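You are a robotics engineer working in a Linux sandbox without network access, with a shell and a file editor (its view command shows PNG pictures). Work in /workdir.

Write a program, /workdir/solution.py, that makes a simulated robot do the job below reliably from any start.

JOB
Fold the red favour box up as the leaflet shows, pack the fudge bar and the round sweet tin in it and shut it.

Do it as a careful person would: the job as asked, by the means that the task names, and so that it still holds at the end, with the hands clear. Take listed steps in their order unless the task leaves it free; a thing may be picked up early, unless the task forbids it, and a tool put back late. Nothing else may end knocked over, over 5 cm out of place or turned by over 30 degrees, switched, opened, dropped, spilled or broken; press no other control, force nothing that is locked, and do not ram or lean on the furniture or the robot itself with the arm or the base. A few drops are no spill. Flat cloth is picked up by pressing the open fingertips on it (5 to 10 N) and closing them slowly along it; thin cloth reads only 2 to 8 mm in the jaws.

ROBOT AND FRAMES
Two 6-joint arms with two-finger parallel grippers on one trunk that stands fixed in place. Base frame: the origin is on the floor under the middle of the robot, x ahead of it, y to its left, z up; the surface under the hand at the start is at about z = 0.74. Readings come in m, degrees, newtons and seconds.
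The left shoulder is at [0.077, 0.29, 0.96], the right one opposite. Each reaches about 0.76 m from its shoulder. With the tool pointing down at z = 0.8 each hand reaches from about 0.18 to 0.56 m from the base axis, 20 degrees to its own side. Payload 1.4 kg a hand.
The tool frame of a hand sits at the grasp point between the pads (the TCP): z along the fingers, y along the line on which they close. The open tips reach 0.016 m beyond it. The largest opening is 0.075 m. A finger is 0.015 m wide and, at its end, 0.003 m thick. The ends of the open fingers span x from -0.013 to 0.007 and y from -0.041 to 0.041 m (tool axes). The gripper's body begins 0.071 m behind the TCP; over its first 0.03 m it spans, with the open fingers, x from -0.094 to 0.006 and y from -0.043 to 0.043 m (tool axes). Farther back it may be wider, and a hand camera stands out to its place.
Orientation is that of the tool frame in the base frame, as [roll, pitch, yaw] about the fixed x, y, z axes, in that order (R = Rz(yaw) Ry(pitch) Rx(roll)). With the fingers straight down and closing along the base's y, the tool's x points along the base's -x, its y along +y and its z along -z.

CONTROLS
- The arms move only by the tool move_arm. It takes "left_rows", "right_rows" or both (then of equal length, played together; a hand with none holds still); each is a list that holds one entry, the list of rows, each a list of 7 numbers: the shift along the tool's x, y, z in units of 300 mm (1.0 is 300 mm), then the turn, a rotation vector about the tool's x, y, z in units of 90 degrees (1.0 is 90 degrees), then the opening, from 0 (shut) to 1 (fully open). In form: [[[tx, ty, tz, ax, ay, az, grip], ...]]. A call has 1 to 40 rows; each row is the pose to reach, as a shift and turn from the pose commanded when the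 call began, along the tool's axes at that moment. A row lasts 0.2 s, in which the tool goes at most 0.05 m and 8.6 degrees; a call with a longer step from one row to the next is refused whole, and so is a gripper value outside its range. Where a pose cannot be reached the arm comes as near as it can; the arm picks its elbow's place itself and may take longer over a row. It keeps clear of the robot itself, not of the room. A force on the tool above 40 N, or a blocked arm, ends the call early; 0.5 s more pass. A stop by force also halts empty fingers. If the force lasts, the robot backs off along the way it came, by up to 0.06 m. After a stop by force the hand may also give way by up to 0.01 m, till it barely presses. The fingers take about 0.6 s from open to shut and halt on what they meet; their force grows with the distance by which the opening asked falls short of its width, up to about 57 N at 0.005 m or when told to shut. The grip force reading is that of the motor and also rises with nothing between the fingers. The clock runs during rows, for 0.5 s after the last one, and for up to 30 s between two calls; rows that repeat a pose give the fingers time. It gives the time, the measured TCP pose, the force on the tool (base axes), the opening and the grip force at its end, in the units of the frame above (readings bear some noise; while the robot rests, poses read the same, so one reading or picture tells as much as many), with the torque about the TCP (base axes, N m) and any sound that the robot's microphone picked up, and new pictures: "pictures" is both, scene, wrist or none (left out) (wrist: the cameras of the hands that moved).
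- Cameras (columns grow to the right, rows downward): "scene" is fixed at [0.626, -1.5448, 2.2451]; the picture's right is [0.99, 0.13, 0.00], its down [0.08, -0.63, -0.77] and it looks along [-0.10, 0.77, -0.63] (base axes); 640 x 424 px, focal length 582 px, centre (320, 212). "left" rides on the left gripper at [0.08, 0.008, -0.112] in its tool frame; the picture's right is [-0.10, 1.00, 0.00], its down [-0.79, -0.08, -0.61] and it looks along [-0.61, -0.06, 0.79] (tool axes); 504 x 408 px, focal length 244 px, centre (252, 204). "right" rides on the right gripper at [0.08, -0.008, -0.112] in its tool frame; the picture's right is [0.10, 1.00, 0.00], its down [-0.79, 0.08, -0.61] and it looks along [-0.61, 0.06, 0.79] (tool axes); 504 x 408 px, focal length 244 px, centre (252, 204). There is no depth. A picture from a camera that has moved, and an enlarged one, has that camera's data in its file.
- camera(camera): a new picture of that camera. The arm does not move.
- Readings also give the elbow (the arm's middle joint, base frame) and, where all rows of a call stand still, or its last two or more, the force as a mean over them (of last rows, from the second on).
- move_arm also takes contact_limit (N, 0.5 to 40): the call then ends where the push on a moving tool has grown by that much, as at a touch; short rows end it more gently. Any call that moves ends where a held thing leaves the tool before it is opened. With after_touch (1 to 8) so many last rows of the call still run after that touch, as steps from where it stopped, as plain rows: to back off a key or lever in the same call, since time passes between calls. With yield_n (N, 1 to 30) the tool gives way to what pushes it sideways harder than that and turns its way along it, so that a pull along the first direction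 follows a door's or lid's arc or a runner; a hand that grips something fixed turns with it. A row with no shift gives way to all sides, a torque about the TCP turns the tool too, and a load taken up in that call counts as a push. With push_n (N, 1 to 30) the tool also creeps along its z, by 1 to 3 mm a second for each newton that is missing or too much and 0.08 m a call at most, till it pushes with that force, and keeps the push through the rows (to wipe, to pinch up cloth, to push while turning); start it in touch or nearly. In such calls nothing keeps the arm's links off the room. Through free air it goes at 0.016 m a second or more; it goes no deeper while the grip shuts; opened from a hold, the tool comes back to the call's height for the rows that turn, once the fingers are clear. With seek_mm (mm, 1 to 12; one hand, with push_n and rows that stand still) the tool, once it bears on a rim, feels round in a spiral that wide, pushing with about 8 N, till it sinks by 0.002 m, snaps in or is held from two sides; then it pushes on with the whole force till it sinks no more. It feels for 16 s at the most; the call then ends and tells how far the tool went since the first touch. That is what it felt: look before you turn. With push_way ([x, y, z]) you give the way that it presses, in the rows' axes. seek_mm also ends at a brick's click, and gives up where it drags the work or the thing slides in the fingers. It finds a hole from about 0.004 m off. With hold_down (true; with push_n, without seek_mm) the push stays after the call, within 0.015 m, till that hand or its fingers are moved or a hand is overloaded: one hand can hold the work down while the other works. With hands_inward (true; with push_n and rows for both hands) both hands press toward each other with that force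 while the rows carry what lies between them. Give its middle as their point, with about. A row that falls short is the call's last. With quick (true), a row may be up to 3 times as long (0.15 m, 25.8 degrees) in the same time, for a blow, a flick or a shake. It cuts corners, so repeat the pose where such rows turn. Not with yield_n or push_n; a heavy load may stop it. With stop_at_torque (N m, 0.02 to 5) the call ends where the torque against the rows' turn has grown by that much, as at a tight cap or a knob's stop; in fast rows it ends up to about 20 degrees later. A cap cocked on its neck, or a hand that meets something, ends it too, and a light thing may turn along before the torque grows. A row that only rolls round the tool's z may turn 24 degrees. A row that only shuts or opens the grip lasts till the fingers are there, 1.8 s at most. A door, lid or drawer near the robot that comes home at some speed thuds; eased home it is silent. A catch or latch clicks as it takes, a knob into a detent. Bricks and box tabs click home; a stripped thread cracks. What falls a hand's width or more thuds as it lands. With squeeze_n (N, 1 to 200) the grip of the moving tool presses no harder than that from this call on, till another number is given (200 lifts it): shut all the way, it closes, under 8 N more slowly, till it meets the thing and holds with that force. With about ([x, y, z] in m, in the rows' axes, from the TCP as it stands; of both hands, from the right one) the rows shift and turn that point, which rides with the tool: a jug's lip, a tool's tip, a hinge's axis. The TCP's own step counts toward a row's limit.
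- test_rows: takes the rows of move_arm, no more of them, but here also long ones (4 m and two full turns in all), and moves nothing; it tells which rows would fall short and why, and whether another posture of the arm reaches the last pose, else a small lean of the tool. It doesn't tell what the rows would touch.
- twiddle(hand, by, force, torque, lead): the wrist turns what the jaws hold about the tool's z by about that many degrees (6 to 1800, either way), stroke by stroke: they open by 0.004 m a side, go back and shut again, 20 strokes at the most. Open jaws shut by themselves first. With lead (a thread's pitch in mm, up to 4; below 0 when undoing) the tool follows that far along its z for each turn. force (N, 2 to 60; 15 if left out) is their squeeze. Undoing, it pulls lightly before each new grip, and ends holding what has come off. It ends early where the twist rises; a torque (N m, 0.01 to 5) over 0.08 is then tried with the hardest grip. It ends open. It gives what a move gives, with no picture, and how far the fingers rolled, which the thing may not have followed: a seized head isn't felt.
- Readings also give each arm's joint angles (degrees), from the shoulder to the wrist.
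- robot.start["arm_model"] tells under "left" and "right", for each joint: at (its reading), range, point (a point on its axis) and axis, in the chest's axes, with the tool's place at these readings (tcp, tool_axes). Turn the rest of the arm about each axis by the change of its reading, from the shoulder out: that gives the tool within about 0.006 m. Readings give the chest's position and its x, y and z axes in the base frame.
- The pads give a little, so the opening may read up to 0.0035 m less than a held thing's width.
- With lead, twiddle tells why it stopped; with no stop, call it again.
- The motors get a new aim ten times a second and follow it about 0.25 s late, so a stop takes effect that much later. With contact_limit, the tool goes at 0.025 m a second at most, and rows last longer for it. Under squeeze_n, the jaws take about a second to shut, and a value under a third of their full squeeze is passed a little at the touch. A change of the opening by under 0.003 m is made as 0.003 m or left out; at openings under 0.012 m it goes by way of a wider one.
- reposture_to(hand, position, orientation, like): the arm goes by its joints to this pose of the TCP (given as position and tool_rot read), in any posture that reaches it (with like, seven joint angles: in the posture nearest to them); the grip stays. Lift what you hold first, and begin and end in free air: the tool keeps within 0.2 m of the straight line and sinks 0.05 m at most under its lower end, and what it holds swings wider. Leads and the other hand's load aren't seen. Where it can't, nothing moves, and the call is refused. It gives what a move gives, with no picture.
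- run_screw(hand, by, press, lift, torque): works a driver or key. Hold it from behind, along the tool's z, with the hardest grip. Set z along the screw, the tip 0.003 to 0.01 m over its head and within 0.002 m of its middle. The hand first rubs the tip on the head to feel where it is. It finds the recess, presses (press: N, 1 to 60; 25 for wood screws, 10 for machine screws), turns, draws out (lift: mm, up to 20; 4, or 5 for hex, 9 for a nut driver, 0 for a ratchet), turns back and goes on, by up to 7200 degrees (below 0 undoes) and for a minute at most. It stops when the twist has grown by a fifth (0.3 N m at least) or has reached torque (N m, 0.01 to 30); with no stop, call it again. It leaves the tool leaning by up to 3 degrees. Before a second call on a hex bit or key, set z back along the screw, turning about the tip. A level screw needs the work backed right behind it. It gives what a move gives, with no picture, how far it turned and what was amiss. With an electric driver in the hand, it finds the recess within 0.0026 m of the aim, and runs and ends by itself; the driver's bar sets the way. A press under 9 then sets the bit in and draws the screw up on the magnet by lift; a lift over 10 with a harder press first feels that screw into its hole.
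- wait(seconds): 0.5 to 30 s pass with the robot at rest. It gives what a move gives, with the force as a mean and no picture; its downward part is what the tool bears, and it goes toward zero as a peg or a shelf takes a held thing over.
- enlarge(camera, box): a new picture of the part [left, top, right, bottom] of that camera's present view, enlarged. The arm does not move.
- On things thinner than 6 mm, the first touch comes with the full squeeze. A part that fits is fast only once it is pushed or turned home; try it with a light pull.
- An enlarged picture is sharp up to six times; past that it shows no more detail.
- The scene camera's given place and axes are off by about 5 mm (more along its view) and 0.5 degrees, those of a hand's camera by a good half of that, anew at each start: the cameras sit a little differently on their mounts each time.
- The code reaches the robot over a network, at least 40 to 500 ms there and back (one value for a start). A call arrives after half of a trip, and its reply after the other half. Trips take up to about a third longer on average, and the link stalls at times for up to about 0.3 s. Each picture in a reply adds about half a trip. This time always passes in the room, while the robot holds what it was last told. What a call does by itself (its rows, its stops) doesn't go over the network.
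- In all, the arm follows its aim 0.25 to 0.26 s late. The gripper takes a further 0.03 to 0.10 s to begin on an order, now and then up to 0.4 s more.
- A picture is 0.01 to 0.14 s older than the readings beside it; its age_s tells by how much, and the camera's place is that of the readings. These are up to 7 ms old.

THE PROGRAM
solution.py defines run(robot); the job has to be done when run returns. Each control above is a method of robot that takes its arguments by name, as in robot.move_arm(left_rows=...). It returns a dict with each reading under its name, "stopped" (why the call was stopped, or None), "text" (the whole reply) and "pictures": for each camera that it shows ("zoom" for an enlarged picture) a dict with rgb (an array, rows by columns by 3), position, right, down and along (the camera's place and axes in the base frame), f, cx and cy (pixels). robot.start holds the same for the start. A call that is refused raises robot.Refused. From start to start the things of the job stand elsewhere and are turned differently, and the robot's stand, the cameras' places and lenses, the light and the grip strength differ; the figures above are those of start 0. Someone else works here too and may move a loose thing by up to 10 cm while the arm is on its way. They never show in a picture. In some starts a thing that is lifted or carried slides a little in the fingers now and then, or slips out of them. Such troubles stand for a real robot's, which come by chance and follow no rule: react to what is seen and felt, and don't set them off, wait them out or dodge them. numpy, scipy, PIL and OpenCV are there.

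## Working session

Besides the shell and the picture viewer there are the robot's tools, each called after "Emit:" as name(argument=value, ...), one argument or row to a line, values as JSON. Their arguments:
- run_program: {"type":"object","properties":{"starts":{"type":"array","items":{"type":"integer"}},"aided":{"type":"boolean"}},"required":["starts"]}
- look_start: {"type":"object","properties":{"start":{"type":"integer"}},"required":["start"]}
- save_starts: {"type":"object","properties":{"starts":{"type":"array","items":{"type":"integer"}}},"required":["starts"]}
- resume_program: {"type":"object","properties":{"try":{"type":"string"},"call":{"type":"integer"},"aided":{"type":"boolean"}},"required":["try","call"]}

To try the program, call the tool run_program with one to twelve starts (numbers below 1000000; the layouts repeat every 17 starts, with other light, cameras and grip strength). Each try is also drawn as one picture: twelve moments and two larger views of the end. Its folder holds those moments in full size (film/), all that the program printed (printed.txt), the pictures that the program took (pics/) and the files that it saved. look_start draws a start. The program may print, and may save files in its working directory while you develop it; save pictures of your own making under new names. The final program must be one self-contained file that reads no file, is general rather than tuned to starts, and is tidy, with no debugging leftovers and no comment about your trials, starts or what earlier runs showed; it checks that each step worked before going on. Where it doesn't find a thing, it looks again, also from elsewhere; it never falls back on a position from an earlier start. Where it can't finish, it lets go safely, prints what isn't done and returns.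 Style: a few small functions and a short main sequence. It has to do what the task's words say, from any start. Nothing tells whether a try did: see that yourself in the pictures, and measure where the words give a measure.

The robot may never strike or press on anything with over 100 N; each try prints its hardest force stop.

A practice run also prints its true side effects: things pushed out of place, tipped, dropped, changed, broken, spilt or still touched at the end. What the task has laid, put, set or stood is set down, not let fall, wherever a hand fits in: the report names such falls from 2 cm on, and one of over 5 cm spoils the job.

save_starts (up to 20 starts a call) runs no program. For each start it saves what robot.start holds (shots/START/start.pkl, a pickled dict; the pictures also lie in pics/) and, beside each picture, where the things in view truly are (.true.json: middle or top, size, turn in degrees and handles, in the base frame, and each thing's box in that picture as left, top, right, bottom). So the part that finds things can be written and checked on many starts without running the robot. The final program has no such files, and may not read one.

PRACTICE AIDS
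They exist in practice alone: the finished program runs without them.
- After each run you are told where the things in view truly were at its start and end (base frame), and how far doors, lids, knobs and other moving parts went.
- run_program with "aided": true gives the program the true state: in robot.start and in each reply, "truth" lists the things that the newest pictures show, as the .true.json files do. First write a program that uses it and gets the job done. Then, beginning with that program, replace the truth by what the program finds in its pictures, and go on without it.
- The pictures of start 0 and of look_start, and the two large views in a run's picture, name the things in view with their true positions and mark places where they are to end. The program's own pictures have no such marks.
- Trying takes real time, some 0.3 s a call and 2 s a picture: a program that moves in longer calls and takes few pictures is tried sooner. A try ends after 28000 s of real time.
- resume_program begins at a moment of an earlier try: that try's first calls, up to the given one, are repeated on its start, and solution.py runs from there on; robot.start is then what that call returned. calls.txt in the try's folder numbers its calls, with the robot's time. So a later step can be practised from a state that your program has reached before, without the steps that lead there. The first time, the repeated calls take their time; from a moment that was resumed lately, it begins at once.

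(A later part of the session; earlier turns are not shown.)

```bash
cd /workdir/dev; python3 - <<'E'
s=open('src/c_motion.py').read()
a=s.index('    def gaps(self');b=s.index('    def strain')
s=s[:a]+'''    def gaps(self, joints, width, panels):
        """How far each ball of this arm is from the card, and from the other arm, the table and the robot's beam."""
        other, big = self.rig.other(self), BALL_RADIUS > 0.005
        others = hull(other.hand, joints_for(other.hand, other.tool), other.width)[big]
        balls = hull(self.hand, joints, width).reshape(-1, 3)
        card = [distance_to_panel(name, T, balls) for name, T in panels.items()]
        hard = [(cdist(balls, others) - BALL_RADIUS[big]).min(1) - 0.015, norm(balls - balls.clip(*BEAM), axis=1),
                balls[:, 2] - TABLE]
        return np.reshape([np.min(card, 0), np.min(hard, 0)], (2, -1, len(BALL_RADIUS))) - BALL_RADIUS

'''+s[b:]
s=s.replace("cost[room > 0] += 30 * ((BALL_MARGIN - gaps) / (BALL_MARGIN + 0.002)).max(1).clip(0)**4","cost[room > 0] += (30, 300) @ ((BALL_MARGIN - gaps) / (BALL_MARGIN + 0.002)).max(2).clip(0)**4")
s=s.replace("width, panels).min(1) - 0.002","width, panels).min((0, 2)) - 0.002").replace("width, panels).min(1)","width, panels).min((0, 2))")
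open('src/c_motion.py','w').write(s)
s=open('exp.py').read()
a=s.index('def st_back')
s=s[:a]+'''def st_back(rig):
    a,b=rig.left,rig.right;c='back wall';w='left lid wing'
    press(b,(75,-25),25,[{},{c:141,'lid':-25}],(.65,-.25,.7))
    S=[free(rig,(-155,165,35)),free(rig,(-145,160,7)),free(rig,(-113,156,3),{w:50})]
    S+=[touch(rig,'lid' if r>65 else c,(x,66.5+r),{c:k,'lid':l,w:v},torque(rig,c,k)/r*1000*(1-min(l,0)/30)) for x,r,k,l,v in((-108,88,12,0,40),(-100,86,26,5,30),(-80,80,42,8,25),(-70,75,58,5,20),(-55,68,74,3,20),(-35,60,88,0,20),(-15,56,102,0,20),(0,55,116,-5,20),(0,55,130,-15,20),(0,55,141,-25,20))]
    S+=[touch(rig,'lid',(x,y),{c:k},0,o) for x,y,k,o in((0,123,118,2),(-20,125,98,3),(-40,130,80,8),(-60,135,72,25))]
    P=plan(a,S);a.travel(P[0],jaws=0);look(a);go(a,S,P,1,2);a.trim()
    for i,j in((2,3),(3,5),(5,7),(7,9),(9,11),(11,13),(13,17)): go(a,S,P,i,j);show(a,j);(LOCAL(rig) or j in(7,13)) and view(rig)
    off(b);show(b);sync(rig)
'''
open('exp.py','w').write(s)
E
python3 go.py local 15 back from=lift
```

```text
press r [10. 68.]
50 hold r tip 79 -29 1 err 4 -4 -1 F 8 -21 34 w-1.9/47 [354 246 -0 -56 0] fw:75 rfe:-2 Rf+/f=19 Rrails/rfe=12 Rf-/f=4
plan  l [ 0.  0.  0.  0.  4. 44. 29. 11.  0.  0.  0.  0.  1.  0.  0.  1.  0.] 2.0s
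55 3 l tip -114 157 3 err -2 1 0 F -9 15 -5 w-1.9/47 [358 246 0 -58 0] rfe:2 llw:29 Rf+/f=21 Rf-/f=6 Rrails/rfe=10 Lf-/llw=3
56 5 l tip -103 145 35 err -3 2 -3 F -15 15 -8 w-1.9/47 [359 246 1 -59 0] bw:20 llw:38 Rf+/f=24 Rf-/f=7 Rrails/rfe=10 Lf-/llw=5
57 7 l tip -70 103 66 err 0 -4 2 F 3 -19 6 w-1.8/48 [362 246 0 -60 0] bw:-0 rfe:4 llw:18 Rf+/f=27 Rf-/f=11 Rrails/rfe=17 Lf-/llw=6
58 9 l tip -37 62 61 err -2 -8 1 F -1 -6 -4 w-1.8/48 [362 246 0 -60 0] Rf+/f=16 Rf-/f=3 Rrails/rfe=14
59 11 l tip -6 36 47 err -6 -8 -3 F 1 12 0 w-1.8/48 [362 246 -0 -60 0] Rf+/f=17 Rf-/f=3 Rrails/rfe=13
60 13 l tip -11 20 25 err -11 -5 -10 F 2 17 -5 w-1.8/48 [362 246 -0 -60 0] Rf+/f=18 Rf-/f=4 Rrails/rfe=12
61 17 l tip -60 113 57 err 0 0 0 F -10 16 -5 w-1.8/48 [362 246 -0 -60 0] Rf+/f=19 Rf-/f=4 Rrails/rfe=10
62  r tip 91 -32 37 err 0 0 0 F -6 16 -2 w-1.8/48 [362 246 -0 -60 0] Rf+/f=19 Rf-/f=4 Rrails/rfe=8
MARK back 62 t=123 [362 246 -0 -60 0] fw:76 rfe:4 lfe:-3 llw:17
 real 8s
```

View /workdir/pics/z.png

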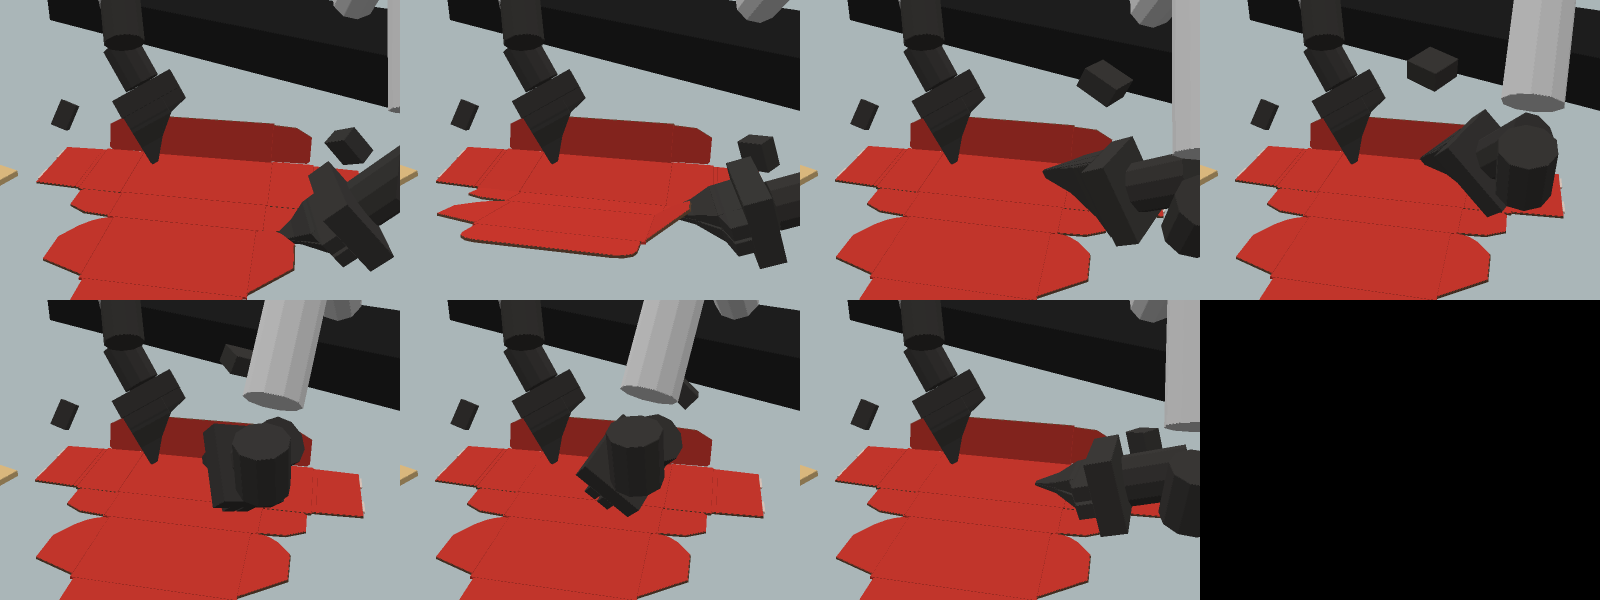

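```bash
cd /workdir/dev; python3 - <<'E'
s=open('src/c_motion.py').read()
s=s.replace('Step = namedtuple("Step", "poses panels force jaws", defaults=(NO_FORCE, 0))','Step = namedtuple("Step", "poses panels force jaws held", defaults=(NO_FORCE, 0, False))')
s=s.replace('''            good = np.argsort(cost)[:500]
            ways = total + cdist(joints[good], before, "sqeuclidean") / (25 if trail else 150)**2
''','''            good = np.sort(np.argsort(cost)[:500])
            ways = total + cdist(joints[good], before, "sqeuclidean") / (25 if trail else 150)**2
            if step.held:
                ways[~np.eye(len(good), dtype=bool)] = np.inf
''')
open('src/c_motion.py','w').write(s)
s=open('exp.py').read()
a=s.index('def st_back')
s=s[:a]+'''def fork(place,normal,panels,n=0,jaws=JAWS):
    d=ATTITUDES[:,:3,1]@normal
    return Step(np.concatenate([tips_at(place,ATTITUDES[s*d>.85])@pose(s*jaws/2*Y) for s in(1,-1)]),panels,n*normal,jaws)
def clamp(rig,panel,xy,angles,force=NO_FORCE,jaws=0,held=True,back=0):
    P=rig.panels(angles);return Step(P[panel]@tips_at(np.r_[xy,0]/1000,closing_along(Z))@pose(-back*Z),P,force,jaws,held)
def st_back(rig):
    a,b=rig.left,rig.right;c='back wall';w='left lid wing';B=rig.box
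    press(b,(40,-10),25,[{},{c:110,'lid':-10}],(.6,-.3,.75))
    S=[fork(apply(B,np.array(p)/1000),Z,rig.panels({w:v})) for p,v in(((-175,211,35),18),((-165,211,6),18),((-135,213,4),35))]
    for x,r,k,l in((-110,150,5,1),(-80,150,9,3),(-78,152,22,12),(-78,155,38,19),(-78,155,55,22)):
        P=rig.panels({c:k,'lid':l,w:25});S.append(fork(apply(P['lid'],np.array((x,66.5+r,-1.4))/1000),P['lid'][:3,2],P,torque(rig,c,k)/r*1000,np.interp(k,[22,55],[JAWS,.03])))
    F=lambda k:B[:3,:3]@(0,-sin(k),cos(k))*torque(rig,c,k)/.065
    S+=[clamp(rig,'lid',(-78,222),{c:k,'lid':l},f,held=k!=62) for k,l,f in((62,20,0*Z),(85,5,F(85)),(112,-10,F(112)-9*Z),(128,-18,-10*Z),(142,-24,-12*Z),(110,-5,-Z),(78,5,0*Z))]
    S+=[clamp(rig,'lid',(-78,222),{c:78,'lid':5},jaws=.06,back=d) for d in(0,.09)]
    P=plan(a,S);print((-P[:,:3,2]@rig.box[:3,:3]*10).T);a.travel(P[0]);look(a);go(a,S,P,1,2);a.trim()
    for i,j in((2,3),(3,5),(5,8),(8,9),(9,11),(11,13),(13,15),(15,17)):
        go(a,S,P,i,j);show(a,j);(LOCAL(rig) or j in(5,11,13)) and view(rig)
        if j==11: T=b.tool;b.move([T,pose(.02*Z)@T@pose(-.02*Z),pose(B[:3,:3]@(.14,0,.06))@T]);show(b,'left')
    sync(rig)
'''
open('exp.py','w').write(s)
E
python3 go.py local 15 back from=lift
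```

```text
press r [8. 8.]
50 hold r tip 43 -15 0 err 3 -5 -2 F 11 -23 33 w-1.9/46 [354 246 -0 -56 0] fw:72 Rf+/f=26 Rrails/fw=9 Rf-/f=5
plan  l [  0.   0.   0.   0.  20.  32.   5.   1.  84. 141. 157. 223. 184. 184.  84.   0.  13.] 0.2s
[[-7.6 -7.6 -7.6 -9.  -9.8 -9.8 -9.5 -3.4 -3.4 -3.4 -3.4 -3.4 -3.4 -3.4 -3.4 -3.4 -3.4]
 [-4.2 -4.2 -4.2 -3.1 -1.5 -1.5  0.9  2.2  1.3 -0.  -2.  -3.2 -4.4 -2.4  1.1  1.1  1.1]
 [ 5.   5.   5.   3.1  1.   1.   3.1  9.1  9.3  9.4  9.2  8.8  8.3  9.1  9.3  9.3  9.3]]
55 3 l tip -118 221 36 err 0 0 0 F -6 13 -6 w75.0/0 [354 246 -0 -56 0] Rf+/f=26 Rf-/f=6
56 5 l tip -76 214 63 err 0 0 -1 F -1 -12 7 w75.0/0 [354 246 -0 -56 0] bw:9 l:4 Rf+/f=24 Rf-/f=5 Lf+/llw=2 Lf+/l=2
  STOP force [ 10.  26. -30.]
Traceback (most recent call last):
  File "/tmp/loc15/prog.py", line 479, in move
    self.follow(rows, **options)
    ~~~~~~~~~~~^^^^^^^^^^^^^^^^^
  File "/tmp/loc15/prog.py", line 705, in _checked
    return _follow(arm,rows,**o)
  File "/tmp/loc15/prog.py", line 504, in follow
    raise Failed(f"the {self.hand} hand was stopped on its way")
Failed: the left hand was stopped on its way

58  l tip -102 146 48 err 0 0 0 F 4 -5 -6 w53.0/13 [344 248 7 -51 3] bw:80 l:-97 rfe:-3 rbe:2 row:2 llw:38 Rf+/f=50 Rf-/f=22 Lf+/l=56 Lf+/llw=40 Lf-/tf=15 Lf-/l=37 Lf-/llw=28
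58  r tip 36 -17 5 err -4 -7 3 F 1 2 36 w-1.9/47 [344 248 7 -51 3] 
 real 7s
```

View /workdir/pics/z.png

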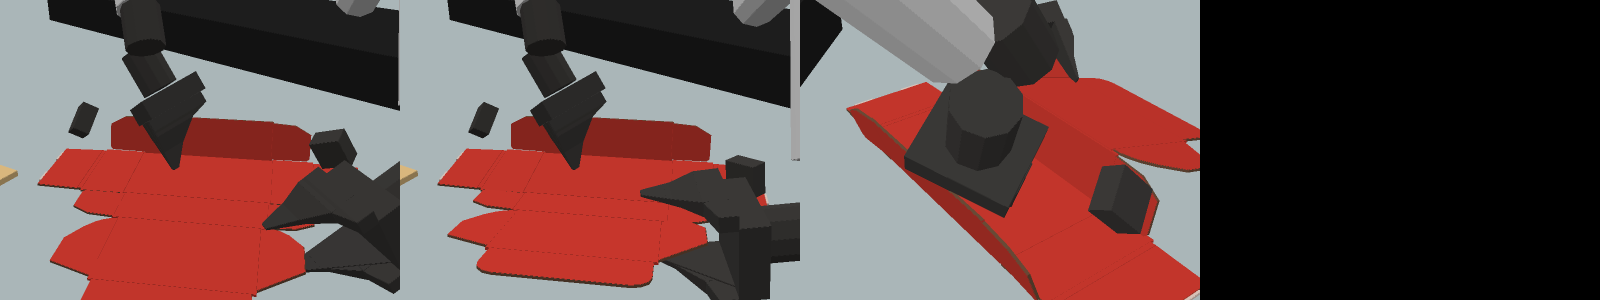

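```bash
cd /workdir/dev; cat > f3.py <<'E'
exec(open('base.py').read())
def panels(box,**a): return panel_poses(boxpose(*box),[a.get(''.join(w[0] for w in c.split()),0) for c in CREASES])
for box in [(.354,.246,-56),(.38,.2,-40),(.38,.2,-70),(.38,.2,-90),(.33,.1,-55)]:
  for cs in (1,-1):
   for inc in(0,20):
    o=[]
    for k,l,el in((0,0,25),(20,10,5),(62,20,0),(112,-10,0),(142,-24,0)):
        T=panels(box,bw=k,l=l)['lid']@hand_at((-.078,.222,.03*(el>0)),(cos(inc*(el==0)),-sin(inc)*(el==0)+.3*(el>0),-np.tan(np.radians(el))),cs*Y);q=joints_for('left',T);b=hull('left',q,0)
        o.append(f"{q[3:].round()} z{((b[:,2]-BALL_RADIUS).min()-TABLE)*1000:.0f} b{margin('left',T)[1]*1000:.0f}")
    print(box,cs,inc,*o)
E
python3 f3.py
```

```text
(0.354, 0.246, -56) 1 0 [-19.  62. 156.] z22 b90 [-130.   78.  101.] z-3 b35 [108.  81.  -8.] z11 b49 [93. 78. 12.] z13 b47 [83. 76. 28.] z-11 b0
(0.354, 0.246, -56) 1 20 [-19.  62. 156.] z22 b90 [-130.   78.  101.] z-3 b35 [ 60.  67. -65.] z84 b100 [ 41.  69. -52.] z85 b33 [ 24.  71. -36.] z56 b-14
(0.354, 0.246, -56) -1 0 [  3.  63. -20.] z31 b75 [-115.   80.  -85.] z13 b48 [120.  81. 172.] z38 b77 [ 103.   77. -168.] z40 b32 [  86.   73. -152.] z18 b-20
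(0.354, 0.246, -56) -1 20 [  3.  63. -20.] z31 b75 [-115.   80.  -85.] z13 b48 [ 64.  69. 102.] z89 b120 [ 44.  70. 110.] z91 b62 [ 28.  72. 122.] z64 b-7
(0.38, 0.2, -40) 1 0 [-65.  49. 128.] z22 b54 [-137.   56.  114.] z7 b20 [-125.   78.  172.] z49 b1 [-150.   73. -168.] z50 b-38 [-167.   68. -152.] z21 b-38
(0.38, 0.2, -40) 1 20 [-65.  49. 128.] z22 b54 [-137.   56.  114.] z7 b20 [  -9.   69. -120.] z84 b56 [ -57.   61. -127.] z85 b-5 [-153.   51. -128.] z56 b-38
(0.38, 0.2, -40) -1 0 [-39.  55. -44.] z31 b91 [-118.   64.  -68.] z13 b47 [-100.   79.   -8.] z38 b9 [-132.   71.   12.] z40 b-35 [-198.   59.   28.] z18 b-38
(0.38, 0.2, -40) -1 20 [-39.  55. -44.] z31 b91 [-118.   64.  -68.] z13 b47 [ 1. 66. 46.] z89 b89 [-21.  51.  39.] z91 b41 [-42.  24.  38.] z64 b-7
(0.38, 0.2, -70) 1 0 [ -9.  63. 157.] z22 b85 [-118.   78.  101.] z-3 b48 [120.  81.  -8.] z11 b46 [104.  79.  12.] z13 b61 [94. 78. 28.] z-11 b57
(0.38, 0.2, -70) 1 20 [ -9.  63. 157.] z22 b85 [-118.   78.  101.] z-3 b48 [ 68.  67. -66.] z84 b87 [ 44.  69. -55.] z85 b113 [ 25.  72. -44.] z56 b67
(0.38, 0.2, -70) -1 0 [ 14.  63. -19.] z31 b66 [-103.   80.  -84.] z13 b52 [131.  82. 172.] z38 b66 [ 112.   79. -168.] z40 b91 [  96.   75. -152.] z18 b60
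(0.38, 0.2, -70) -1 20 [ 14.  63. -19.] z31 b66 [-103.   80.  -84.] z13 b52 [ 72.  69. 103.] z89 b105 [ 45.  70. 109.] z91 b128 [ 23.  72. 118.] z64 b45
(0.38, 0.2, -90) 1 0 [  38.   66. -175.] z22 b66 [-163.   86.   11.] z-49 b25 [153.  69.  -8.] z12 b24 [123.  66.  12.] z13 b46 [113.  63.  28.] z-11 b46
(0.38, 0.2, -90) 1 20 [  38.   66. -175.] z22 b66 [-163.   86.   11.] z-49 b25 [109.  59. -46.] z84 b52 [ 84.  61. -28.] z85 b83 [73. 63. -9.] z56 b86
(0.38, 0.2, -90) -1 0 [70. 66.  4.] z32 b34 [-144.   86. -171.] z8 b21 [163.  70. 172.] z38 b31 [ 127.   64. -168.] z40 b72 [ 112.   60. -152.] z18 b75
(0.38, 0.2, -90) -1 20 [70. 66.  4.] z32 b34 [-144.   86. -171.] z8 b21 [115.  62. 128.] z89 b66 [ 88.  63. 147.] z91 b109 [ 76.  64. 168.] z64 b110
(0.33, 0.1, -55) 1 0 [-73.  46. 125.] z22 b62 [-141.   52.  115.] z7 b24 [-131.   74.  172.] z49 b8 [-158.   67. -168.] z50 b-38 [-174.   60. -152.] z21 b-38
(0.33, 0.1, -55) 1 20 [-73.  46. 125.] z22 b62 [-141.   52.  115.] z7 b24 [ -21.   67. -128.] z84 b61 [ -76.   57. -135.] z85 b-12 [-178.   40. -135.] z56 b-38
(0.33, 0.1, -55) -1 0 [-46.  53. -47.] z31 b95 [-122.   62.  -68.] z13 b66 [-105.   75.   -8.] z38 b18 [-146.   64.   12.] z40 b-35 [151.  45.  28.] z18 b-38
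(0.33, 0.1, -55) -1 20 [-46.  53. -47.] z31 b95 [-122.   62.  -68.] z13 b66 [-7. 64. 39.] z89 b102 [-23.  44.  33.] z91 b41 [-41.  10.  33.] z64 b-17
```

```bash
cd /workdir/dev; python3 - <<'E'
s=open('src/c_motion.py').read()
a=s.index('    def strain');b=s.index('    def route')
s=s[:a]+'''    def strain(self, step):
        """The joint angles for each pose of a step, and its costs: in the joints, near card and near hard things."""
        poses = pose(-0.003 * unit(step.force) * (not step.held)) @ step.poses
        joints = joints_for(self.hand, poses)
        give = np.degrees(joint_torques(link_poses(self.hand, joints), apply(poses, TIP * Z), step.force) / STIFFNESS)
        motors = joints + give - self.rig.tracker.state[ERRORS[self.hand]][6:12]
        room = (np.minimum(motors - LOWEST, HIGHEST - motors) / JOINT_MARGIN).min(1)
        costs = np.zeros((3, len(joints)))
        costs[0] = np.where(room > 0, 60 * (1 - room).clip(0)**4 + (give**2).sum(1) / 30, 1e4)
        gaps = self.gaps(joints[room > 0], max(step.jaws, CARD), step.panels)
        if step.held is not None:
            gaps[0][:, BALL_SIDE != 0] += BALL_MARGIN[BALL_SIDE != 0]
        costs[1:, room > 0] = [[30], [300]] * ((BALL_MARGIN - gaps) / (BALL_MARGIN + 0.002)).max(2).clip(0)**4
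        return joints, costs

    def plan(self, steps):
        """Choose one pose of each step so that the arm is at ease all the way and turns little."""
        total, before, trail = np.zeros(1), self.aim[None], []
        for step in steps:
            joints, costs = self.strain(step)
            good = np.sort(np.argsort(costs.sum(0))[:500])
            turn = cdist(joints[good], before, "sqeuclidean") / (25 if trail else 150)**2
            ways = total + turn + turn**2 / 2
            if step.held:
                ways[~np.eye(len(good), dtype=bool)] = np.inf
            total, before = ways.min(1) + costs.sum(0)[good], joints[good]
            trail.append((step.poses[good], costs.T[good], ways.argmin(1)))
        best, chosen = total.argmin(), []
        for poses, costs, source in reversed(trail):
            chosen.insert(0, (poses[best], costs[best]))
            best = source[best]
        return [np.array(column) for column in zip(*chosen)]

'''+s[b:]
s=s.replace("defaults=(NO_FORCE, 0, False))","defaults=(NO_FORCE, 0, None))")
s=s.replace("NO_FORCE = np.zeros(3)","JOINT_MARGIN = np.array([20, 20, 20, 20, 35, 15])\nNO_FORCE = np.zeros(3)")
s=s.replace('''            way = max(norm((T - before)[:3, 3]), 0.004 * norm(turn_of(inv(before) @ T)))
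''','''            way = max(norm((T - before)[:3, 3]), 0.003 * abs(self.solve(T) - self.solve(before)).max())
''')
open('src/c_motion.py','w').write(s)
s=open('exp.py').read()
s=s.replace("t0=time.time();P,c=a.plan(steps);print('plan',tag,a.hand[0],c.round(),f'{time.time()-t0:.1f}s');return P",
"P,c=a.plan(steps);print('plan',tag,a.hand[0],*[f'{i}:'+''.join(f'{n}{v:.0f}' for n,v in zip('jch',r) if v>3) for i,r in enumerate(c) if r.max()>3]);return P")
s=s.replace("-8*Z))[1] for s in states","-8*Z))[1].sum(0) for s in states")
a=s.index('def fork')
s=s[:a]+'''def fork(place,normal,panels,n=0,jaws=JAWS,deep=0):
    d=ATTITUDES[:,:3,1]@normal
    return Step(np.concatenate([tips_at(place,ATTITUDES[s*d>.8])@pose(s*jaws/2*Y+deep*Z) for s in(1,-1)]),panels,n*normal,jaws,False if deep else None)
def clamp(rig,panel,xy,angles,force=NO_FORCE,jaws=0,held=True,back=0):
    P=rig.panels(angles);return Step(P[panel]@tips_at(np.r_[xy,0]/1000,closing_along(Z))@pose(-back*Z),P,force,jaws,held)
def dirs(rig,P): print((-P[:,:3,2]@rig.box[:3,:3]*10).T.round().astype(int))
def st_back(rig):
    a,b=rig.left,rig.right;c='back wall';w='left lid wing';B=rig.box
    press(b,(50,0),25,[{},{c:110,'lid':-15}],(.7,-.1,.7))
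    S=[fork(apply(B,np.array(p)/1000),Z,rig.panels({w:v})) for p,v in(((-175,215,35),18),((-165,215,6),18),((-135,218,4),40))]
    for x,r,k,l in((-125,155,5,1),(-97,158,10,4),(-97,162,20,10),(-97,166,30,16),(-97,172,42,20),(-96,180,54,22),(-92,188,66,24)):
        P=rig.panels({c:k,'lid':l,w:35});S.append(fork(apply(P['lid'],np.array((x,66.5+r,-1.4))/1000),P['lid'][:3,2],P,torque(rig,c,k)/r*1000,JAWS,.018))
    F=lambda k:B[:3,:3]@(0,-sin(k),cos(k))*torque(rig,c,k)/.065
    S+=[clamp(rig,'lid',(-78,243),{c:k,'lid':l,w:0},f,held=k!=70) for k,l,f in((70,20,0*Z),(90,0,F(90)),(112,-20,F(112)-9*Z),(128,-22,-10*Z),(142,-24,-12*Z),(110,-5,-Z),(78,5,0*Z))]
    S+=[clamp(rig,'lid',(-78,243),{c:78,'lid':5},jaws=.06,back=d) for d in(0,.09)]
    P=plan(a,S);dirs(rig,P);a.travel(P[0]);look(a);go(a,S,P,1,2);a.trim()
    for i,j in((2,3),(3,5),(5,8),(8,10),(10,11),(11,13),(13,15),(15,17),(17,19)):
        go(a,S,P,i,j);show(a,j);(LOCAL(rig) or j in(5,13,15)) and j<19 and view(rig)
        if j==13: T=b.tool;b.move([T,pose(.02*Z)@T@pose(-.02*Z),pose(B[:3,:3]@(.14,0,.06))@T]);show(b,'left')
    sync(rig)
'''
open('exp.py','w').write(s)
E
python3 go.py local 15 back from=lift
```

```text
press r [0. 8.]
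50 hold r tip 53 -4 0 err 3 -4 -1 F 11 -25 31 w-1.9/47 [354 246 -0 -56 0] fw:77 Rf+/f=23 Rf-/f=6
plan  l 5:j6 14:j18h32 18:j44
[[-8 -8 -8 -8 -8 -9 -8 -7 -7 -7 -6 -6 -6 -6 -6 -6 -6 -6 -6]
 [-2 -2 -2 -2 -2 -1  2  1  1  1  0  0  0 -2 -4 -2  1  1  1]
 [ 5  5  5  5  5  3  5  7  7  7  8  8  8  8  7  8  8  8  8]]
55 3 l tip -116 218 37 err 0 0 0 F -9 16 -4 w75.0/0 [354 246 -0 -56 0] Rf+/f=23 Rf-/f=6
56 5 l tip -64 225 54 err -1 1 -1 F -7 16 -5 w75.0/0 [354 246 -0 -56 0] bw:10 l:4 llw:32 Rf+/f=22 Rf-/f=6 Lf+/llw=2 Lf+/l=0
57 8 l tip -88 127 127 err -1 0 -1 F -7 16 -3 w75.0/0 [346 243 -0 -53 0] bw:74 l:5 tf:-70 rwt:2 llw:21 Rf+/f=37 Rf-/f=18 Lf+/llw=17 Lf+/l=32 Lf-/tf=17 Lf+mid/llw=2
58 10 l tip -84 55 170 err -1 0 -3 F -3 15 -3 w74.9/1 [346 243 -0 -53 0] bw:86 l:26 tf:-67 llw:18 Rf+/f=22 Rf-/f=6 Lf+/l=3 Lf+mid/llw=1 Lf+/tf=2
59 11 l tip -86 89 164 err -8 1 -8 F -6 -1 -9 w-1.8/48 [350 244 0 -55 0] bw:71 l:20 Rf+/f=24 Rf-/f=8 Lf+/l=4 Lf+/tf=6
60 13 l tip -87 30 159 err -9 -8 -13 F 0 15 3 w-1.8/47 [350 244 -0 -55 0] bw:81 l:33 Rf+/f=23 Rf-/f=7 Lf+/tf=5 Lf+/l=2
61 left r tip 192 -6 60 err 0 0 0 F -1 -6 -6 w-1.8/48 [321 137 7 -30 6] fw:75 bw:44 l:8 row:2 Rf+/f=22 Rf-/f=6 Lf+/l=2 Lf+mid/l=3 Lf-/tf=1
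62 15 l tip -91 -43 119 err -13 -6 -20 F -3 16 0 w-1.8/48 [309 69 0 -15 0] bw:34 l:2 Lf+/l=0 Lf+/llw=1
63 17 l tip -80 93 172 err -2 -1 -3 F 1 -15 -2 w-1.8/48 [309 69 0 -15 0] 
64 19 l tip -129 102 248 err 0 0 0 F 7 -15 -6 w60.0/0 [309 69 0 -15 0] 
MARK back 64 t=119 [309 69 0 -15 0] fw:75 bw:34 tf:-65 rfe:-4 row:2 rwt:2 lfe:-3 llw:17
 real 7s
```

```bash
cd /workdir/dev; cat > dbg.py <<'E'
exec(open('/workdir/dev/exp.py').read())
_go=Rig.call
def _c(rig,control,**kw):
    s=rig.robot
    def hook(s):
        DEV['h']=DEV.get('h',0)+1
        if DEV['h']%EVERY==0:
            zoom(rig,AT,HALF,EYE);W=inv(s.body('floor'))
            print('   ',np.degrees(s.d.qpos[s.qi[HAND]]).round(),(apply(W@s.body(HAND),TIP*Z)*1000).round(),*[f"{abbr(c)}:{v:.0f}" for c,v in zip(CREASES,np.degrees(s.d.qpos[s.ci])) if abbr(c) in WATCH],*[f"{a}/{abbr(b)}={norm(f):.0f}" for (a,b),f in s.contacts().items() if a[0]==HAND[0].upper() and norm(f)>.3])
    s.hook=hook if DEV['n']+1 in CALLS else None
    r=_go(rig,control,**kw);s.hook=None
    if DEV['n']>=max(CALLS): raise SystemExit
    return r
Rig.call=_c;EVERY=3;AT=(0,.05,.06);HALF=.2;EYE=(-.1,.7,.35);HAND='left';WATCH=[]
_run=run
def run(robot):
    try:_run(robot)
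    except SystemExit: pass
E
python3 go.py local 15 back from=lift exp=dbg.py set="CALLS=[57];EVERY=5;WATCH='bw l tf llw'.split();EYE=(.5,.6,.25)" | tail -14
```

```text
press r [0. 8.]
50 hold r tip 53 -4 0 err 3 -4 -1 F 11 -25 31 w-1.9/47 [354 246 -0 -56 0] fw:77 Rf+/f=23 Rf-/f=6
plan  l 5:j6 14:j18h32 18:j44
[[-8 -8 -8 -8 -8 -9 -8 -7 -7 -7 -6 -6 -6 -6 -6 -6 -6 -6 -6]
 [-2 -2 -2 -2 -2 -1  2  1  1  1  0  0  0 -2 -4 -2  1  1  1]
 [ 5  5  5  5  5  3  5  7  7  7  8  8  8  8  7  8  8  8  8]]
55 3 l tip -116 218 37 err 0 0 0 F -9 16 -4 w75.0/0 [354 246 -0 -56 0] Rf+/f=23 Rf-/f=6
56 5 l tip -64 225 54 err -1 1 -1 F -7 16 -5 w75.0/0 [354 246 -0 -56 0] bw:10 l:4 llw:32 Rf+/f=22 Rf-/f=6 Lf+/llw=2 Lf+/l=0
    [ 37.  53.  87.  25.  65. -13.] [-67. 219.  79.] bw:16 l:7 tf:0 llw:25 Lf+/l=1 Lf+/llw=1
    [ 38.  55.  81.  40.  69. -18.] [-72. 207. 101.] bw:23 l:15 tf:0 llw:20 Lf+/llw=1
    [ 39.  55.  81.  51.  62. -36.] [-77. 196.  99.] bw:56 l:-27 tf:-20 llw:26 Lf+/l=10 Lf-/tf=5 Lf+/llw=1
    [ 40.  57.  81.  60.  51. -50.] [-77. 186.  66.] bw:75 l:-70 tf:-32 llw:34 Lf+/l=30 Lf-/tf=17 Lf+/llw=2
    [ 40.  44.  94.  63.  48. -70.] [-78. 149. 116.] bw:75 l:-3 tf:-70 llw:23 Lf+/l=2
 real 4s
```

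```bash
cd /workdir/dev; python3 - <<'E'
s=open('src/c_motion.py').read()
a=s.index('def closing_along');b=s.index('class Arm')
s=s[:a]+'''def closing_along(axis):
    """The attitudes that have the tool's y, along which the jaws close, on this axis."""
    along = np.cross(axis, Z + 0.01 * X)
    return hand_at((0, 0, 0), along, np.cross(axis, along), (0, 0, 0)) @ spin(Y, np.arange(0, 360, 4))


'''+s[b:]
open('src/c_motion.py','w').write(s)
s=open('exp.py').read()
s=s.replace("np.concatenate([tips_at(place,ATTITUDES[s*d>.8])@pose(s*jaws/2*Y+deep*Z) for s in(1,-1)])","tips_at(place,ATTITUDES[SIDE*d>.8])@pose(SIDE*jaws/2*Y+deep*Z)").replace("closing_along(Z)","closing_along(SIDE*Z)")+"SIDE=-1\n"
open('exp.py','w').write(s)
E
python3 go.py local 15 back from=lift set="SIDE=1" | sed -n 3,6p;python3 go.py local 15 back from=lift
```

```text
plan  l 1:c70 2:j3c72 3:c7 4:j6c7 5:j6c5 6:c6 7:c4 14:j18h28 18:j44
[[ 8  8  8  8  9  9  6  2  0 -2 -6 -6 -6 -6 -6 -6 -6 -6 -6]
 [-2 -2 -2 -2 -4 -4  0  0  0  0  0  0  0 -2 -4 -2  1  1  1]
 [ 5  5  5  5  3  3  8 10 10 10  8  8  8  8  7  8  8  8  8]]
press r [0. 8.]
50 hold r tip 53 -4 0 err 3 -4 -1 F 11 -25 31 w-1.9/47 [354 246 -0 -56 0] fw:77 Rf+/f=23 Rf-/f=6
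plan  l 4:c3 18:j10000
[[-9 -9 -9 -9 -9 -9 -9 -6 -6 -4 -2 -2 -2 -2 -2 -2 -2 -2 -2]
 [ 0  0  0  0  0  0  0  0  0  0  0  0  0 -3 -5 -3  1  1  1]
 [ 5  5  5  5  5  5  5  8  8  9 10 10 10  9  9  9 10 10 10]]
55 3 l tip -117 209 35 err -1 0 -1 F -12 23 -4 w75.0/0 [354 246 -0 -56 0] Rf+/f=23 Rf-/f=6 Lf+/llw=1
56 5 l tip -64 212 54 err -1 0 -1 F -9 21 -4 w75.0/0 [354 246 -0 -56 0] bw:9 l:5 llw:28 Rf+/f=22 Rf-/f=6 Lf+/llw=2
57 8 l tip -71 134 136 err -3 -1 -1 F -1 17 0 w75.0/0 [354 246 -0 -56 0] bw:41 l:23 llw:24 Rf+/f=22 Rf-/f=6 Lf+/llw=4 Lf+/l=1
58 10 l tip -76 57 171 err -1 -1 0 F 2 15 3 w75.0/0 [354 246 -0 -56 0] bw:65 l:27 llw:18 Rf+/f=22 Rf-/f=6 Lf+/llw=2 Lf+/l=3
59 11 l tip -79 92 173 err -1 3 0 F -7 -12 -4 w2.3/57 [354 246 -0 -56 0] l:25 Rf+/f=23 Rf-/f=6 Lf+/l=67 Lf-/l=59 Lf+/tf=2 Lf-/tf=6
60 13 l tip -79 56 177 err -1 18 5 F 3 18 21 w2.7/57 [354 246 -0 -56 0] bw:84 l:14 Rf+/f=22 Rf-/f=6 Lf+/l=70 Lf-/l=54 Lf+/tf=2 Lf-/tf=22
61 left r tip 193 -4 60 err 0 0 0 F -1 -6 -6 w-1.8/48 [354 246 -0 -56 0] Rf+/f=21 Rf-/f=6 Lf+/l=61 Lf-/l=41 Lf-/tf=19
62 15 l tip -79 -24 147 err -1 13 9 F 11 9 15 w4.6/57 [353 245 0 -56 0] bw:102 l:29 tf:-8 Lf+/l=74 Lf-/l=41 Lf-/tf=25
63 17 l tip -78 92 174 err 0 -1 0 F -4 -16 -6 w2.4/57 [340 235 2 -56 1] bw:63 l:18 tf:-1 Lf+/l=66 Lf-/l=64 Lf-/tf=24 Lf+/tf=3
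  LIMIT left [125.3  91.3  45.6  -7.3  74.1  48. ]
64 19 l tip -84 137 260 err 12 33 -1 F -4 -20 -13 w60.0/0 [317 224 -0 -49 0] bw:45 l:0 tf:2 Lf+/l=61 Lf-/l=61 Lf+/tf=1
MARK back 64 t=118 [317 224 -0 -49 0] fw:75 bw:45 tf:2 rfe:-3 lfe:-3 llw:17
 real 8s
```

```bash
cd /workdir/dev; python3 - <<'E'
s=open('exp.py').read()
a=s.index('    F=lambda k:B');b=s.index('SIDE=-1')
s=s[:a]+'''    def F(k,l,share,pull=0):
        t=torque(rig,c,k)+.25*np.radians(max(0,-l));n=B[:3,:3]@(0,-sin(k),cos(k));u=B[:3,:3]@(0,cos(k+l),sin(k+l))
        return share*t/.065*n*1.6+u*(pull if share==1 else (1-share)*t/.065/sin(l))
    S+=[clamp(rig,'lid',(-80,233),{c:k,'lid':l,w:0},f,held=k!=70) for k,l,f in((70,20,0*Z),(90,5,F(90,5,1,6)),(108,-18,F(108,-18,1)),(120,-32,F(120,-32,0)),(143,-32,F(143,-32,0)),(110,-10,-Z),(78,10,0*Z))]
    S+=[clamp(rig,'lid',(-80,233),{c:78,'lid':5},jaws=.06)]
    P=plan(a,S);dirs(rig,P);a.travel(P[0]);look(a);go(a,S,P,1,2);a.trim()
    for i,j in((2,5),(5,10),(10,11),(11,12),(12,13),(13,14),(14,15),(15,17),(17,18)):
        go(a,S,P,i,j);show(a,j);j in(5,13,15) and view(rig)
        if j==14: T=b.tool;b.move([T,pose(.02*Z)@T@pose(-.02*Z),pose(B[:3,:3]@(.14,0,.06))@T]);show(b,'left')
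    a.shift(B[:3,:3]@(-.1,0,.03));sync(rig)
'''+s[b:]
s=s.replace("(-97,172,42,20),(-96,180,54,22),(-92,188,66,24)","(-97,170,42,20),(-96,175,54,22),(-92,180,66,24)")
open('exp.py','w').write(s)
E
python3 go.py local 15 back from=lift
```

```text
press r [0. 8.]
50 hold r tip 53 -4 0 err 3 -4 -1 F 11 -25 31 w-1.9/47 [354 246 -0 -56 0] fw:77 Rf+/f=23 Rf-/f=6
plan  l 4:c3
[[-9 -9 -9 -9 -9 -9 -9 -9 -9 -9 -9 -9 -9 -9 -9 -9 -9 -9]
 [ 0  0  0  0  0  0  0  0  0  0  0  0  0  0 -2 -1  0  1]
 [ 5  5  5  5  5  5  5  5  5  5  5  5  5  5  5  5  5  5]]
55 5 l tip -64 212 54 err -1 0 -1 F -9 21 -4 w75.0/0 [354 246 -0 -56 0] bw:9 l:5 llw:28 Rf+/f=23 Rf-/f=6 Lf+/llw=2
56 10 l tip -71 59 173 err 0 0 -1 F -7 15 1 w75.0/0 [354 246 -0 -56 0] bw:64 l:27 llw:18 Rf+/f=22 Rf-/f=6 Lf+/llw=1 Lf+/l=2
57 11 l tip -76 93 167 err 4 5 4 F 11 -12 0 w2.4/57 [354 246 -0 -57 0] llw:2 Rf+/f=25 Rf-/f=7 Lf+/l=60 Lf-/l=54 Lf+/tf=8 Lf-/tf=8 Lf-/llw=8 Lf+/llw=7
58 12 l tip -76 58 173 err 4 1 7 F -13 17 6 w2.3/57 [354 246 -0 -57 0] bw:88 l:8 Rf+/f=22 Rf-/f=6 Lf+/l=69 Lf-/l=60 Lf+/tf=5 Lf-/tf=8 Lf-/llw=6
59 13 l tip -76 42 169 err 4 -4 6 F 4 -5 5 w2.3/57 [354 246 -0 -57 0] bw:112 l:-23 Rf+/f=22 Rf-/f=6 Lf+/l=80 Lf-/l=64 Lf+/tf=4 Lf-/tf=10 Lf-/llw=6
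60 14 l tip -76 35 163 err 4 -2 5 F -1 -2 24 w2.3/57 [354 246 -0 -57 0] bw:124 l:-36 Rf+/f=22 Rf-/f=6 Lf+/l=68 Lf-/l=55 Lf-/tf=9 Lf-/llw=7 Lf+/tf=6
61 left r tip 193 -4 60 err 0 0 0 F -1 -6 -6 w-1.8/48 [354 246 -0 -57 0] Rf+/f=21 Rf-/f=5 Lf+/l=62 Lf-/l=63 Lf-/llw=2
62 15 l tip -75 -18 141 err 5 4 7 F 2 9 10 w2.4/57 [361 249 -0 -57 0] bw:139 l:-26 rbe:-5 lbe:-5 Lf+/l=68 Lf-/l=60 Lf-/llw=6 Lf-/tf=3 Lf+/tf=4 Lf+/llw=3
63 17 l tip -76 84 173 err 4 1 8 F 2 -14 8 w2.4/57 [363 251 0 -56 0] bw:86 l:2 Lf+/l=66 Lf-/l=62 Lf-/tf=3 Lf-/llw=6 Lf+/tf=12
64 18 l tip -80 92 164 err 0 0 0 F 5 -15 -2 w60.0/0 [362 251 -0 -56 0] bw:79 l:-4 llw:9 Lf+/l=56 Lf-/l=53 Lf+/tf=2 Lf-/tf=1 Lf-/llw=3
  LIMIT left [88.5 87.4 67.8 -8.1 28.5 -2.4]
MARK back 65 t=118 [362 251 -0 -56 0] fw:75 bw:76 l:-6 rfe:-4 rbe:-4 lfe:-3 lbe:-4 llw:9
 real 9s
```

```bash
cd /workdir/dev; sed -i 's/    a.shift(B\[:3,:3\]@(-.1,0,.03));sync(rig)/    sync(rig)/' exp.py; python3 go.py local 15 back from=lift q=1; python3 go.py real 15 front,lift,back from=cal
```

```text
resume try 020_start15 call 16
```

Emit:
resume_program(
  try="020_start15",
  call=16,
  aided=true,
)

```text
start 15: the program ran to its end; ended at 123 s after 51 calls; force stops 0; side effects: favour flap is still touched; picture: runs/026_start15/film.png
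truly, at the start (base frame, m): red favour box middle [0.346, 0.249, 0.741], turned -38.0 degrees; fudge bar middle [0.623, -0.015, 0.758], turned -164.0 degrees; red favour box inside top [0.348, 0.252, 0.743], turned -38.0 degrees; round sweet tin middle [0.645, -0.118, 0.759], turned -168.0 degrees; water jug middle [0.531, -0.629, 0.865], turned 135.0 degrees; red favour box left outer wall middle [0.235, 0.335, 0.741], turned to 0.0 degrees (shut 90.0, open 0.0); red favour box front wall middle [0.286, 0.171, 0.741], turned to 0.0 degrees (shut 90.0, open 0.0); red favour box left front ear middle [0.18, 0.254, 0.741], turned to -0.0 degrees (shut 90.0, open 0.0); red favour box left wall top middle [0.206, 0.357, 0.741], turned to 0.0 degrees (shut 90.0, open 0.0); red favour box back wall middle [0.407, 0.327, 0.741], turned to -0.0 degrees (shut 90.0, open 0.0); red favour box left back ear middle [0.299, 0.409, 0.741], turned to 0.0 degrees (shut 90.0, open 0.0); red favour box left inner wall middle [0.178, 0.379, 0.741], turned to 0.0 degrees (shut 90.0, open 0.0); red favour box right outer wall middle [0.457, 0.163, 0.741], turned to 0.0 degrees (shut 90.0, open 0.0); red favour box right front ear middle [0.393, 0.089, 0.741], turned to -0.0 degrees (shut 90.0, open 0.0); red favour box right back ear middle [0.513, 0.244, 0.741], turned to 0.0 degrees (shut 90.0, open 0.0); red favour box lid middle [0.466, 0.404, 0.741], turned to 0.0 degrees (shut 90.0, open 0.0)
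truly, at the end (base frame, m): red favour box middle [0.355, 0.238, 0.741], turned -52.0 degrees; fudge bar middle [0.623, -0.015, 0.758], turned -164.0 degrees; red favour box inside top [0.359, 0.24, 0.743], turned -52.0 degrees; round sweet tin middle [0.645, -0.118, 0.759], turned -168.0 degrees; red favour box left lid wing middle [0.36, 0.394, 0.869], turned to 12.3 degrees (shut 90.0, open 0.0); red favour box right inner wall middle [0.485, 0.07, 0.742], turned to -0.0 degrees (shut 90.0, open 0.0); red favour box right wall top middle [0.464, 0.098, 0.742], turned to -0.0 degrees (shut 90.0, open 0.0); red favour box right outer wall middle [0.442, 0.127, 0.741], turned to 0.0 degrees (shut 90.0, open 0.0); red favour box right front ear middle [0.38, 0.087, 0.772], turned to -0.9 degrees (shut 90.0, open 0.0); red favour box lid middle [0.437, 0.302, 0.866], turned to 2.0 degrees (shut 90.0, open 0.0); red favour box tuck flap middle [0.457, 0.317, 0.956], turned to -0.1 degrees (shut 90.0, open 0.0); red favour box right back ear middle [0.498, 0.178, 0.771], turned to 0.2 degrees (shut 90.0, open 0.0); red favour box left back ear middle [0.333, 0.391, 0.771], turned to 0.2 degrees (shut 90.0, open 0.0); red favour box right lid wing middle [0.512, 0.206, 0.867], turned to -0.3 degrees (shut 90.0, open 0.0); red favour box back wall middle [0.416, 0.285, 0.773], turned to 72.3 degrees (shut 90.0, open 0.0); red favour box left outer wall middle [0.269, 0.349, 0.742], turned to 0.2 degrees (shut 90.0, open 0.0)
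truly, parts that move: red favour box left outer wall turns from 90 (shut) to 0 (open) degrees: 0 at the start, 0 to 0.5 on the way, 0.2 at the end; red favour box front wall turns from 90 (shut) to 0 (open) degrees: 0 at the start, 0 to 139.7 on the way, 78.7 at the end; red favour box left front ear turns from 90 (shut) to 0 (open) degrees: -0 at the start, -0.9 to -0 on the way, -0.9 at the end; red favour box left wall top turns from 90 (shut) to 0 (open) degrees: 0 at the start, 0 to 0 on the way, 0 at the end; red favour box back wall turns from 90 (shut) to 0 (open) degrees: -0 at the start, -0.1 to 100.6 on the way, 72.3 at the end; red favour box left back ear turns from 90 (shut) to 0 (open) degrees: 0 at the start, 0 to 0.2 on the way, 0.2 at the end; red favour box left inner wall turns from 90 (shut) to 0 (open) degrees: 0 at the start, 0 to 0 on the way, -0 at the end; red favour box right outer wall turns from 90 (shut) to 0 (open) degrees: 0 at the start, 0 to 0.4 on the way, 0 at the end
```

```bash
cd /workdir/dev; ./last.sh 3 .7
```

```text
/workdir/runs/026_start15
22 squeezed l tip 56 -63 -2 err -4 -3 -3 F -2 -3 18 w70.3/12 [345 248 -0 -38 0] 
23 rolled l tip 56 -63 0 err -4 3 -6 F 0 -2 10 w58.2/0 [347 250 1 -38 0] fw:18 
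28 squeezed l tip 56 -64 -2 err -4 -2 -3 F -1 -3 19 w66.3/12 [345 248 1 -38 0] 
29 rolled l tip 56 -64 0 err -4 0 -4 F 0 -2 14 w57.8/9 [347 250 -0 -38 0] fw:67 
31 pinched l tip 63 -99 66 err -1 -3 1 F 2 1 -1 w74.7/0 [347 250 1 -38 0] fw:30 
33 closed l tip 61 -68 35 err 1 6 8 F -1 -5 17 w4.4/16 [356 262 -0 -35 0] fw:65 
settle [351.9 257.2] -37.5 73 [356 262 -0 -35 0] fw:65
35 over l tip 61 -33 19 err 0 5 -3 F 2 3 12 w3.0/9 [356 262 -0 -35 0] fw:140 rfe:-7 
36 back l tip 60 -72 36 err -1 -2 0 F 3 1 -2 w2.7/8 [351 256 2 -37 1] fw:84 rfe:-1 
settle [350.8 255.3] -37.8 85 [351 256 2 -37 1] fw:84
37 carried l tip 45 -103 36 err -2 0 -1 F 2 1 0 w2.7/9 [348 238 2 -54 1] 
39 free l tip 65 -70 129 err 3 1 3 F 0 1 0 w74.5/0 [348 238 1 -54 0] fw:79 
MARK front 39 t=73 [348 238 1 -54 0] fw:79
45 squeezed l tip -95 204 -3 err -2 -7 -4 F 0 -1 16 w57.5/2 [348 239 1 -54 0] 
46 rolled l tip -95 204 -1 err -1 -7 -4 F -1 -1 17 w51.2/12 [348 239 1 -54 0] llw:49 
48 pinched l tip -128 215 65 err -1 0 -1 F 2 2 -1 w75.0/0 [348 241 1 -54 0] llw:19 
MARK lift 48 t=87 [348 241 1 -54 0] fw:79 llw:19
press r [ 8. 21.]
50 hold r tip 49 0 -2 err -1 0 -4 F 2 -3 22 w0.0/34 [348 241 -0 -54 0] 
plan  l 4:c3 14:j10
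[[-9 -9 -9 -9 -9 -9 -9 -9 -9 -9 -9 -9 -9 -9 -9 -9 -9 -9]
 [ 0  0  0  0  0  0  0  0  0  0  0  0  0  0 -2 -1  0  1]
 [ 5  5  5  5  5  5  5  5  5  5  4  4  4  4  4  4  4  4]]
55 5 l tip -70 199 49 err -4 0 -2 F -3 4 -2 w75.0/0 [353 242 -0 -57 0] bw:7 l:5 llw:46 
57 10 l tip -75 61 172 err -3 3 -2 F -2 3 -1 w75.0/0 [354 243 -0 -58 0] bw:80 l:8 llw:22 
58 11 l tip -78 90 166 err 2 1 4 F 3 -1 5 w2.7/50 [354 243 -0 -57 0] l:11 llw:8 
59 12 l tip -78 56 169 err 2 -1 3 F -3 5 -3 w2.6/50 [352 242 1 -56 0] bw:94 l:3 llw:6 
60 13 l tip -79 51 167 err 1 5 3 F -8 2 10 w2.5/50 [352 241 -0 -56 0] bw:98 l:-2 
62 14 l tip -80 47 160 err 0 9 3 F -10 1 23 w2.5/50 [352 241 -0 -56 0] bw:100 l:-5 
  LIMIT right [91.1 52.4 46.1 42.3 37.8 -7.1]
63 left r tip 193 2 54 err 3 -1 -2 F 0 -4 2 w0.0/34 [352 240 -0 -56 0] 
64 15 l tip -78 -12 141 err 2 9 7 F -2 -1 10 w2.4/50 [359 237 -0 -54 0] l:-3 llw:3 
66 17 l tip -78 85 168 err 2 1 3 F 2 -2 0 w2.4/50 [359 241 1 -54 0] bw:84 l:4 
67 18 l tip -78 94 167 err 2 2 3 F 1 -2 0 w60.2/0 [355 238 -0 -52 0] bw:72 l:2 llw:12 
MARK back 67 t=123 [355 238 -0 -52 0] fw:79 bw:72 l:2 llw:12
```

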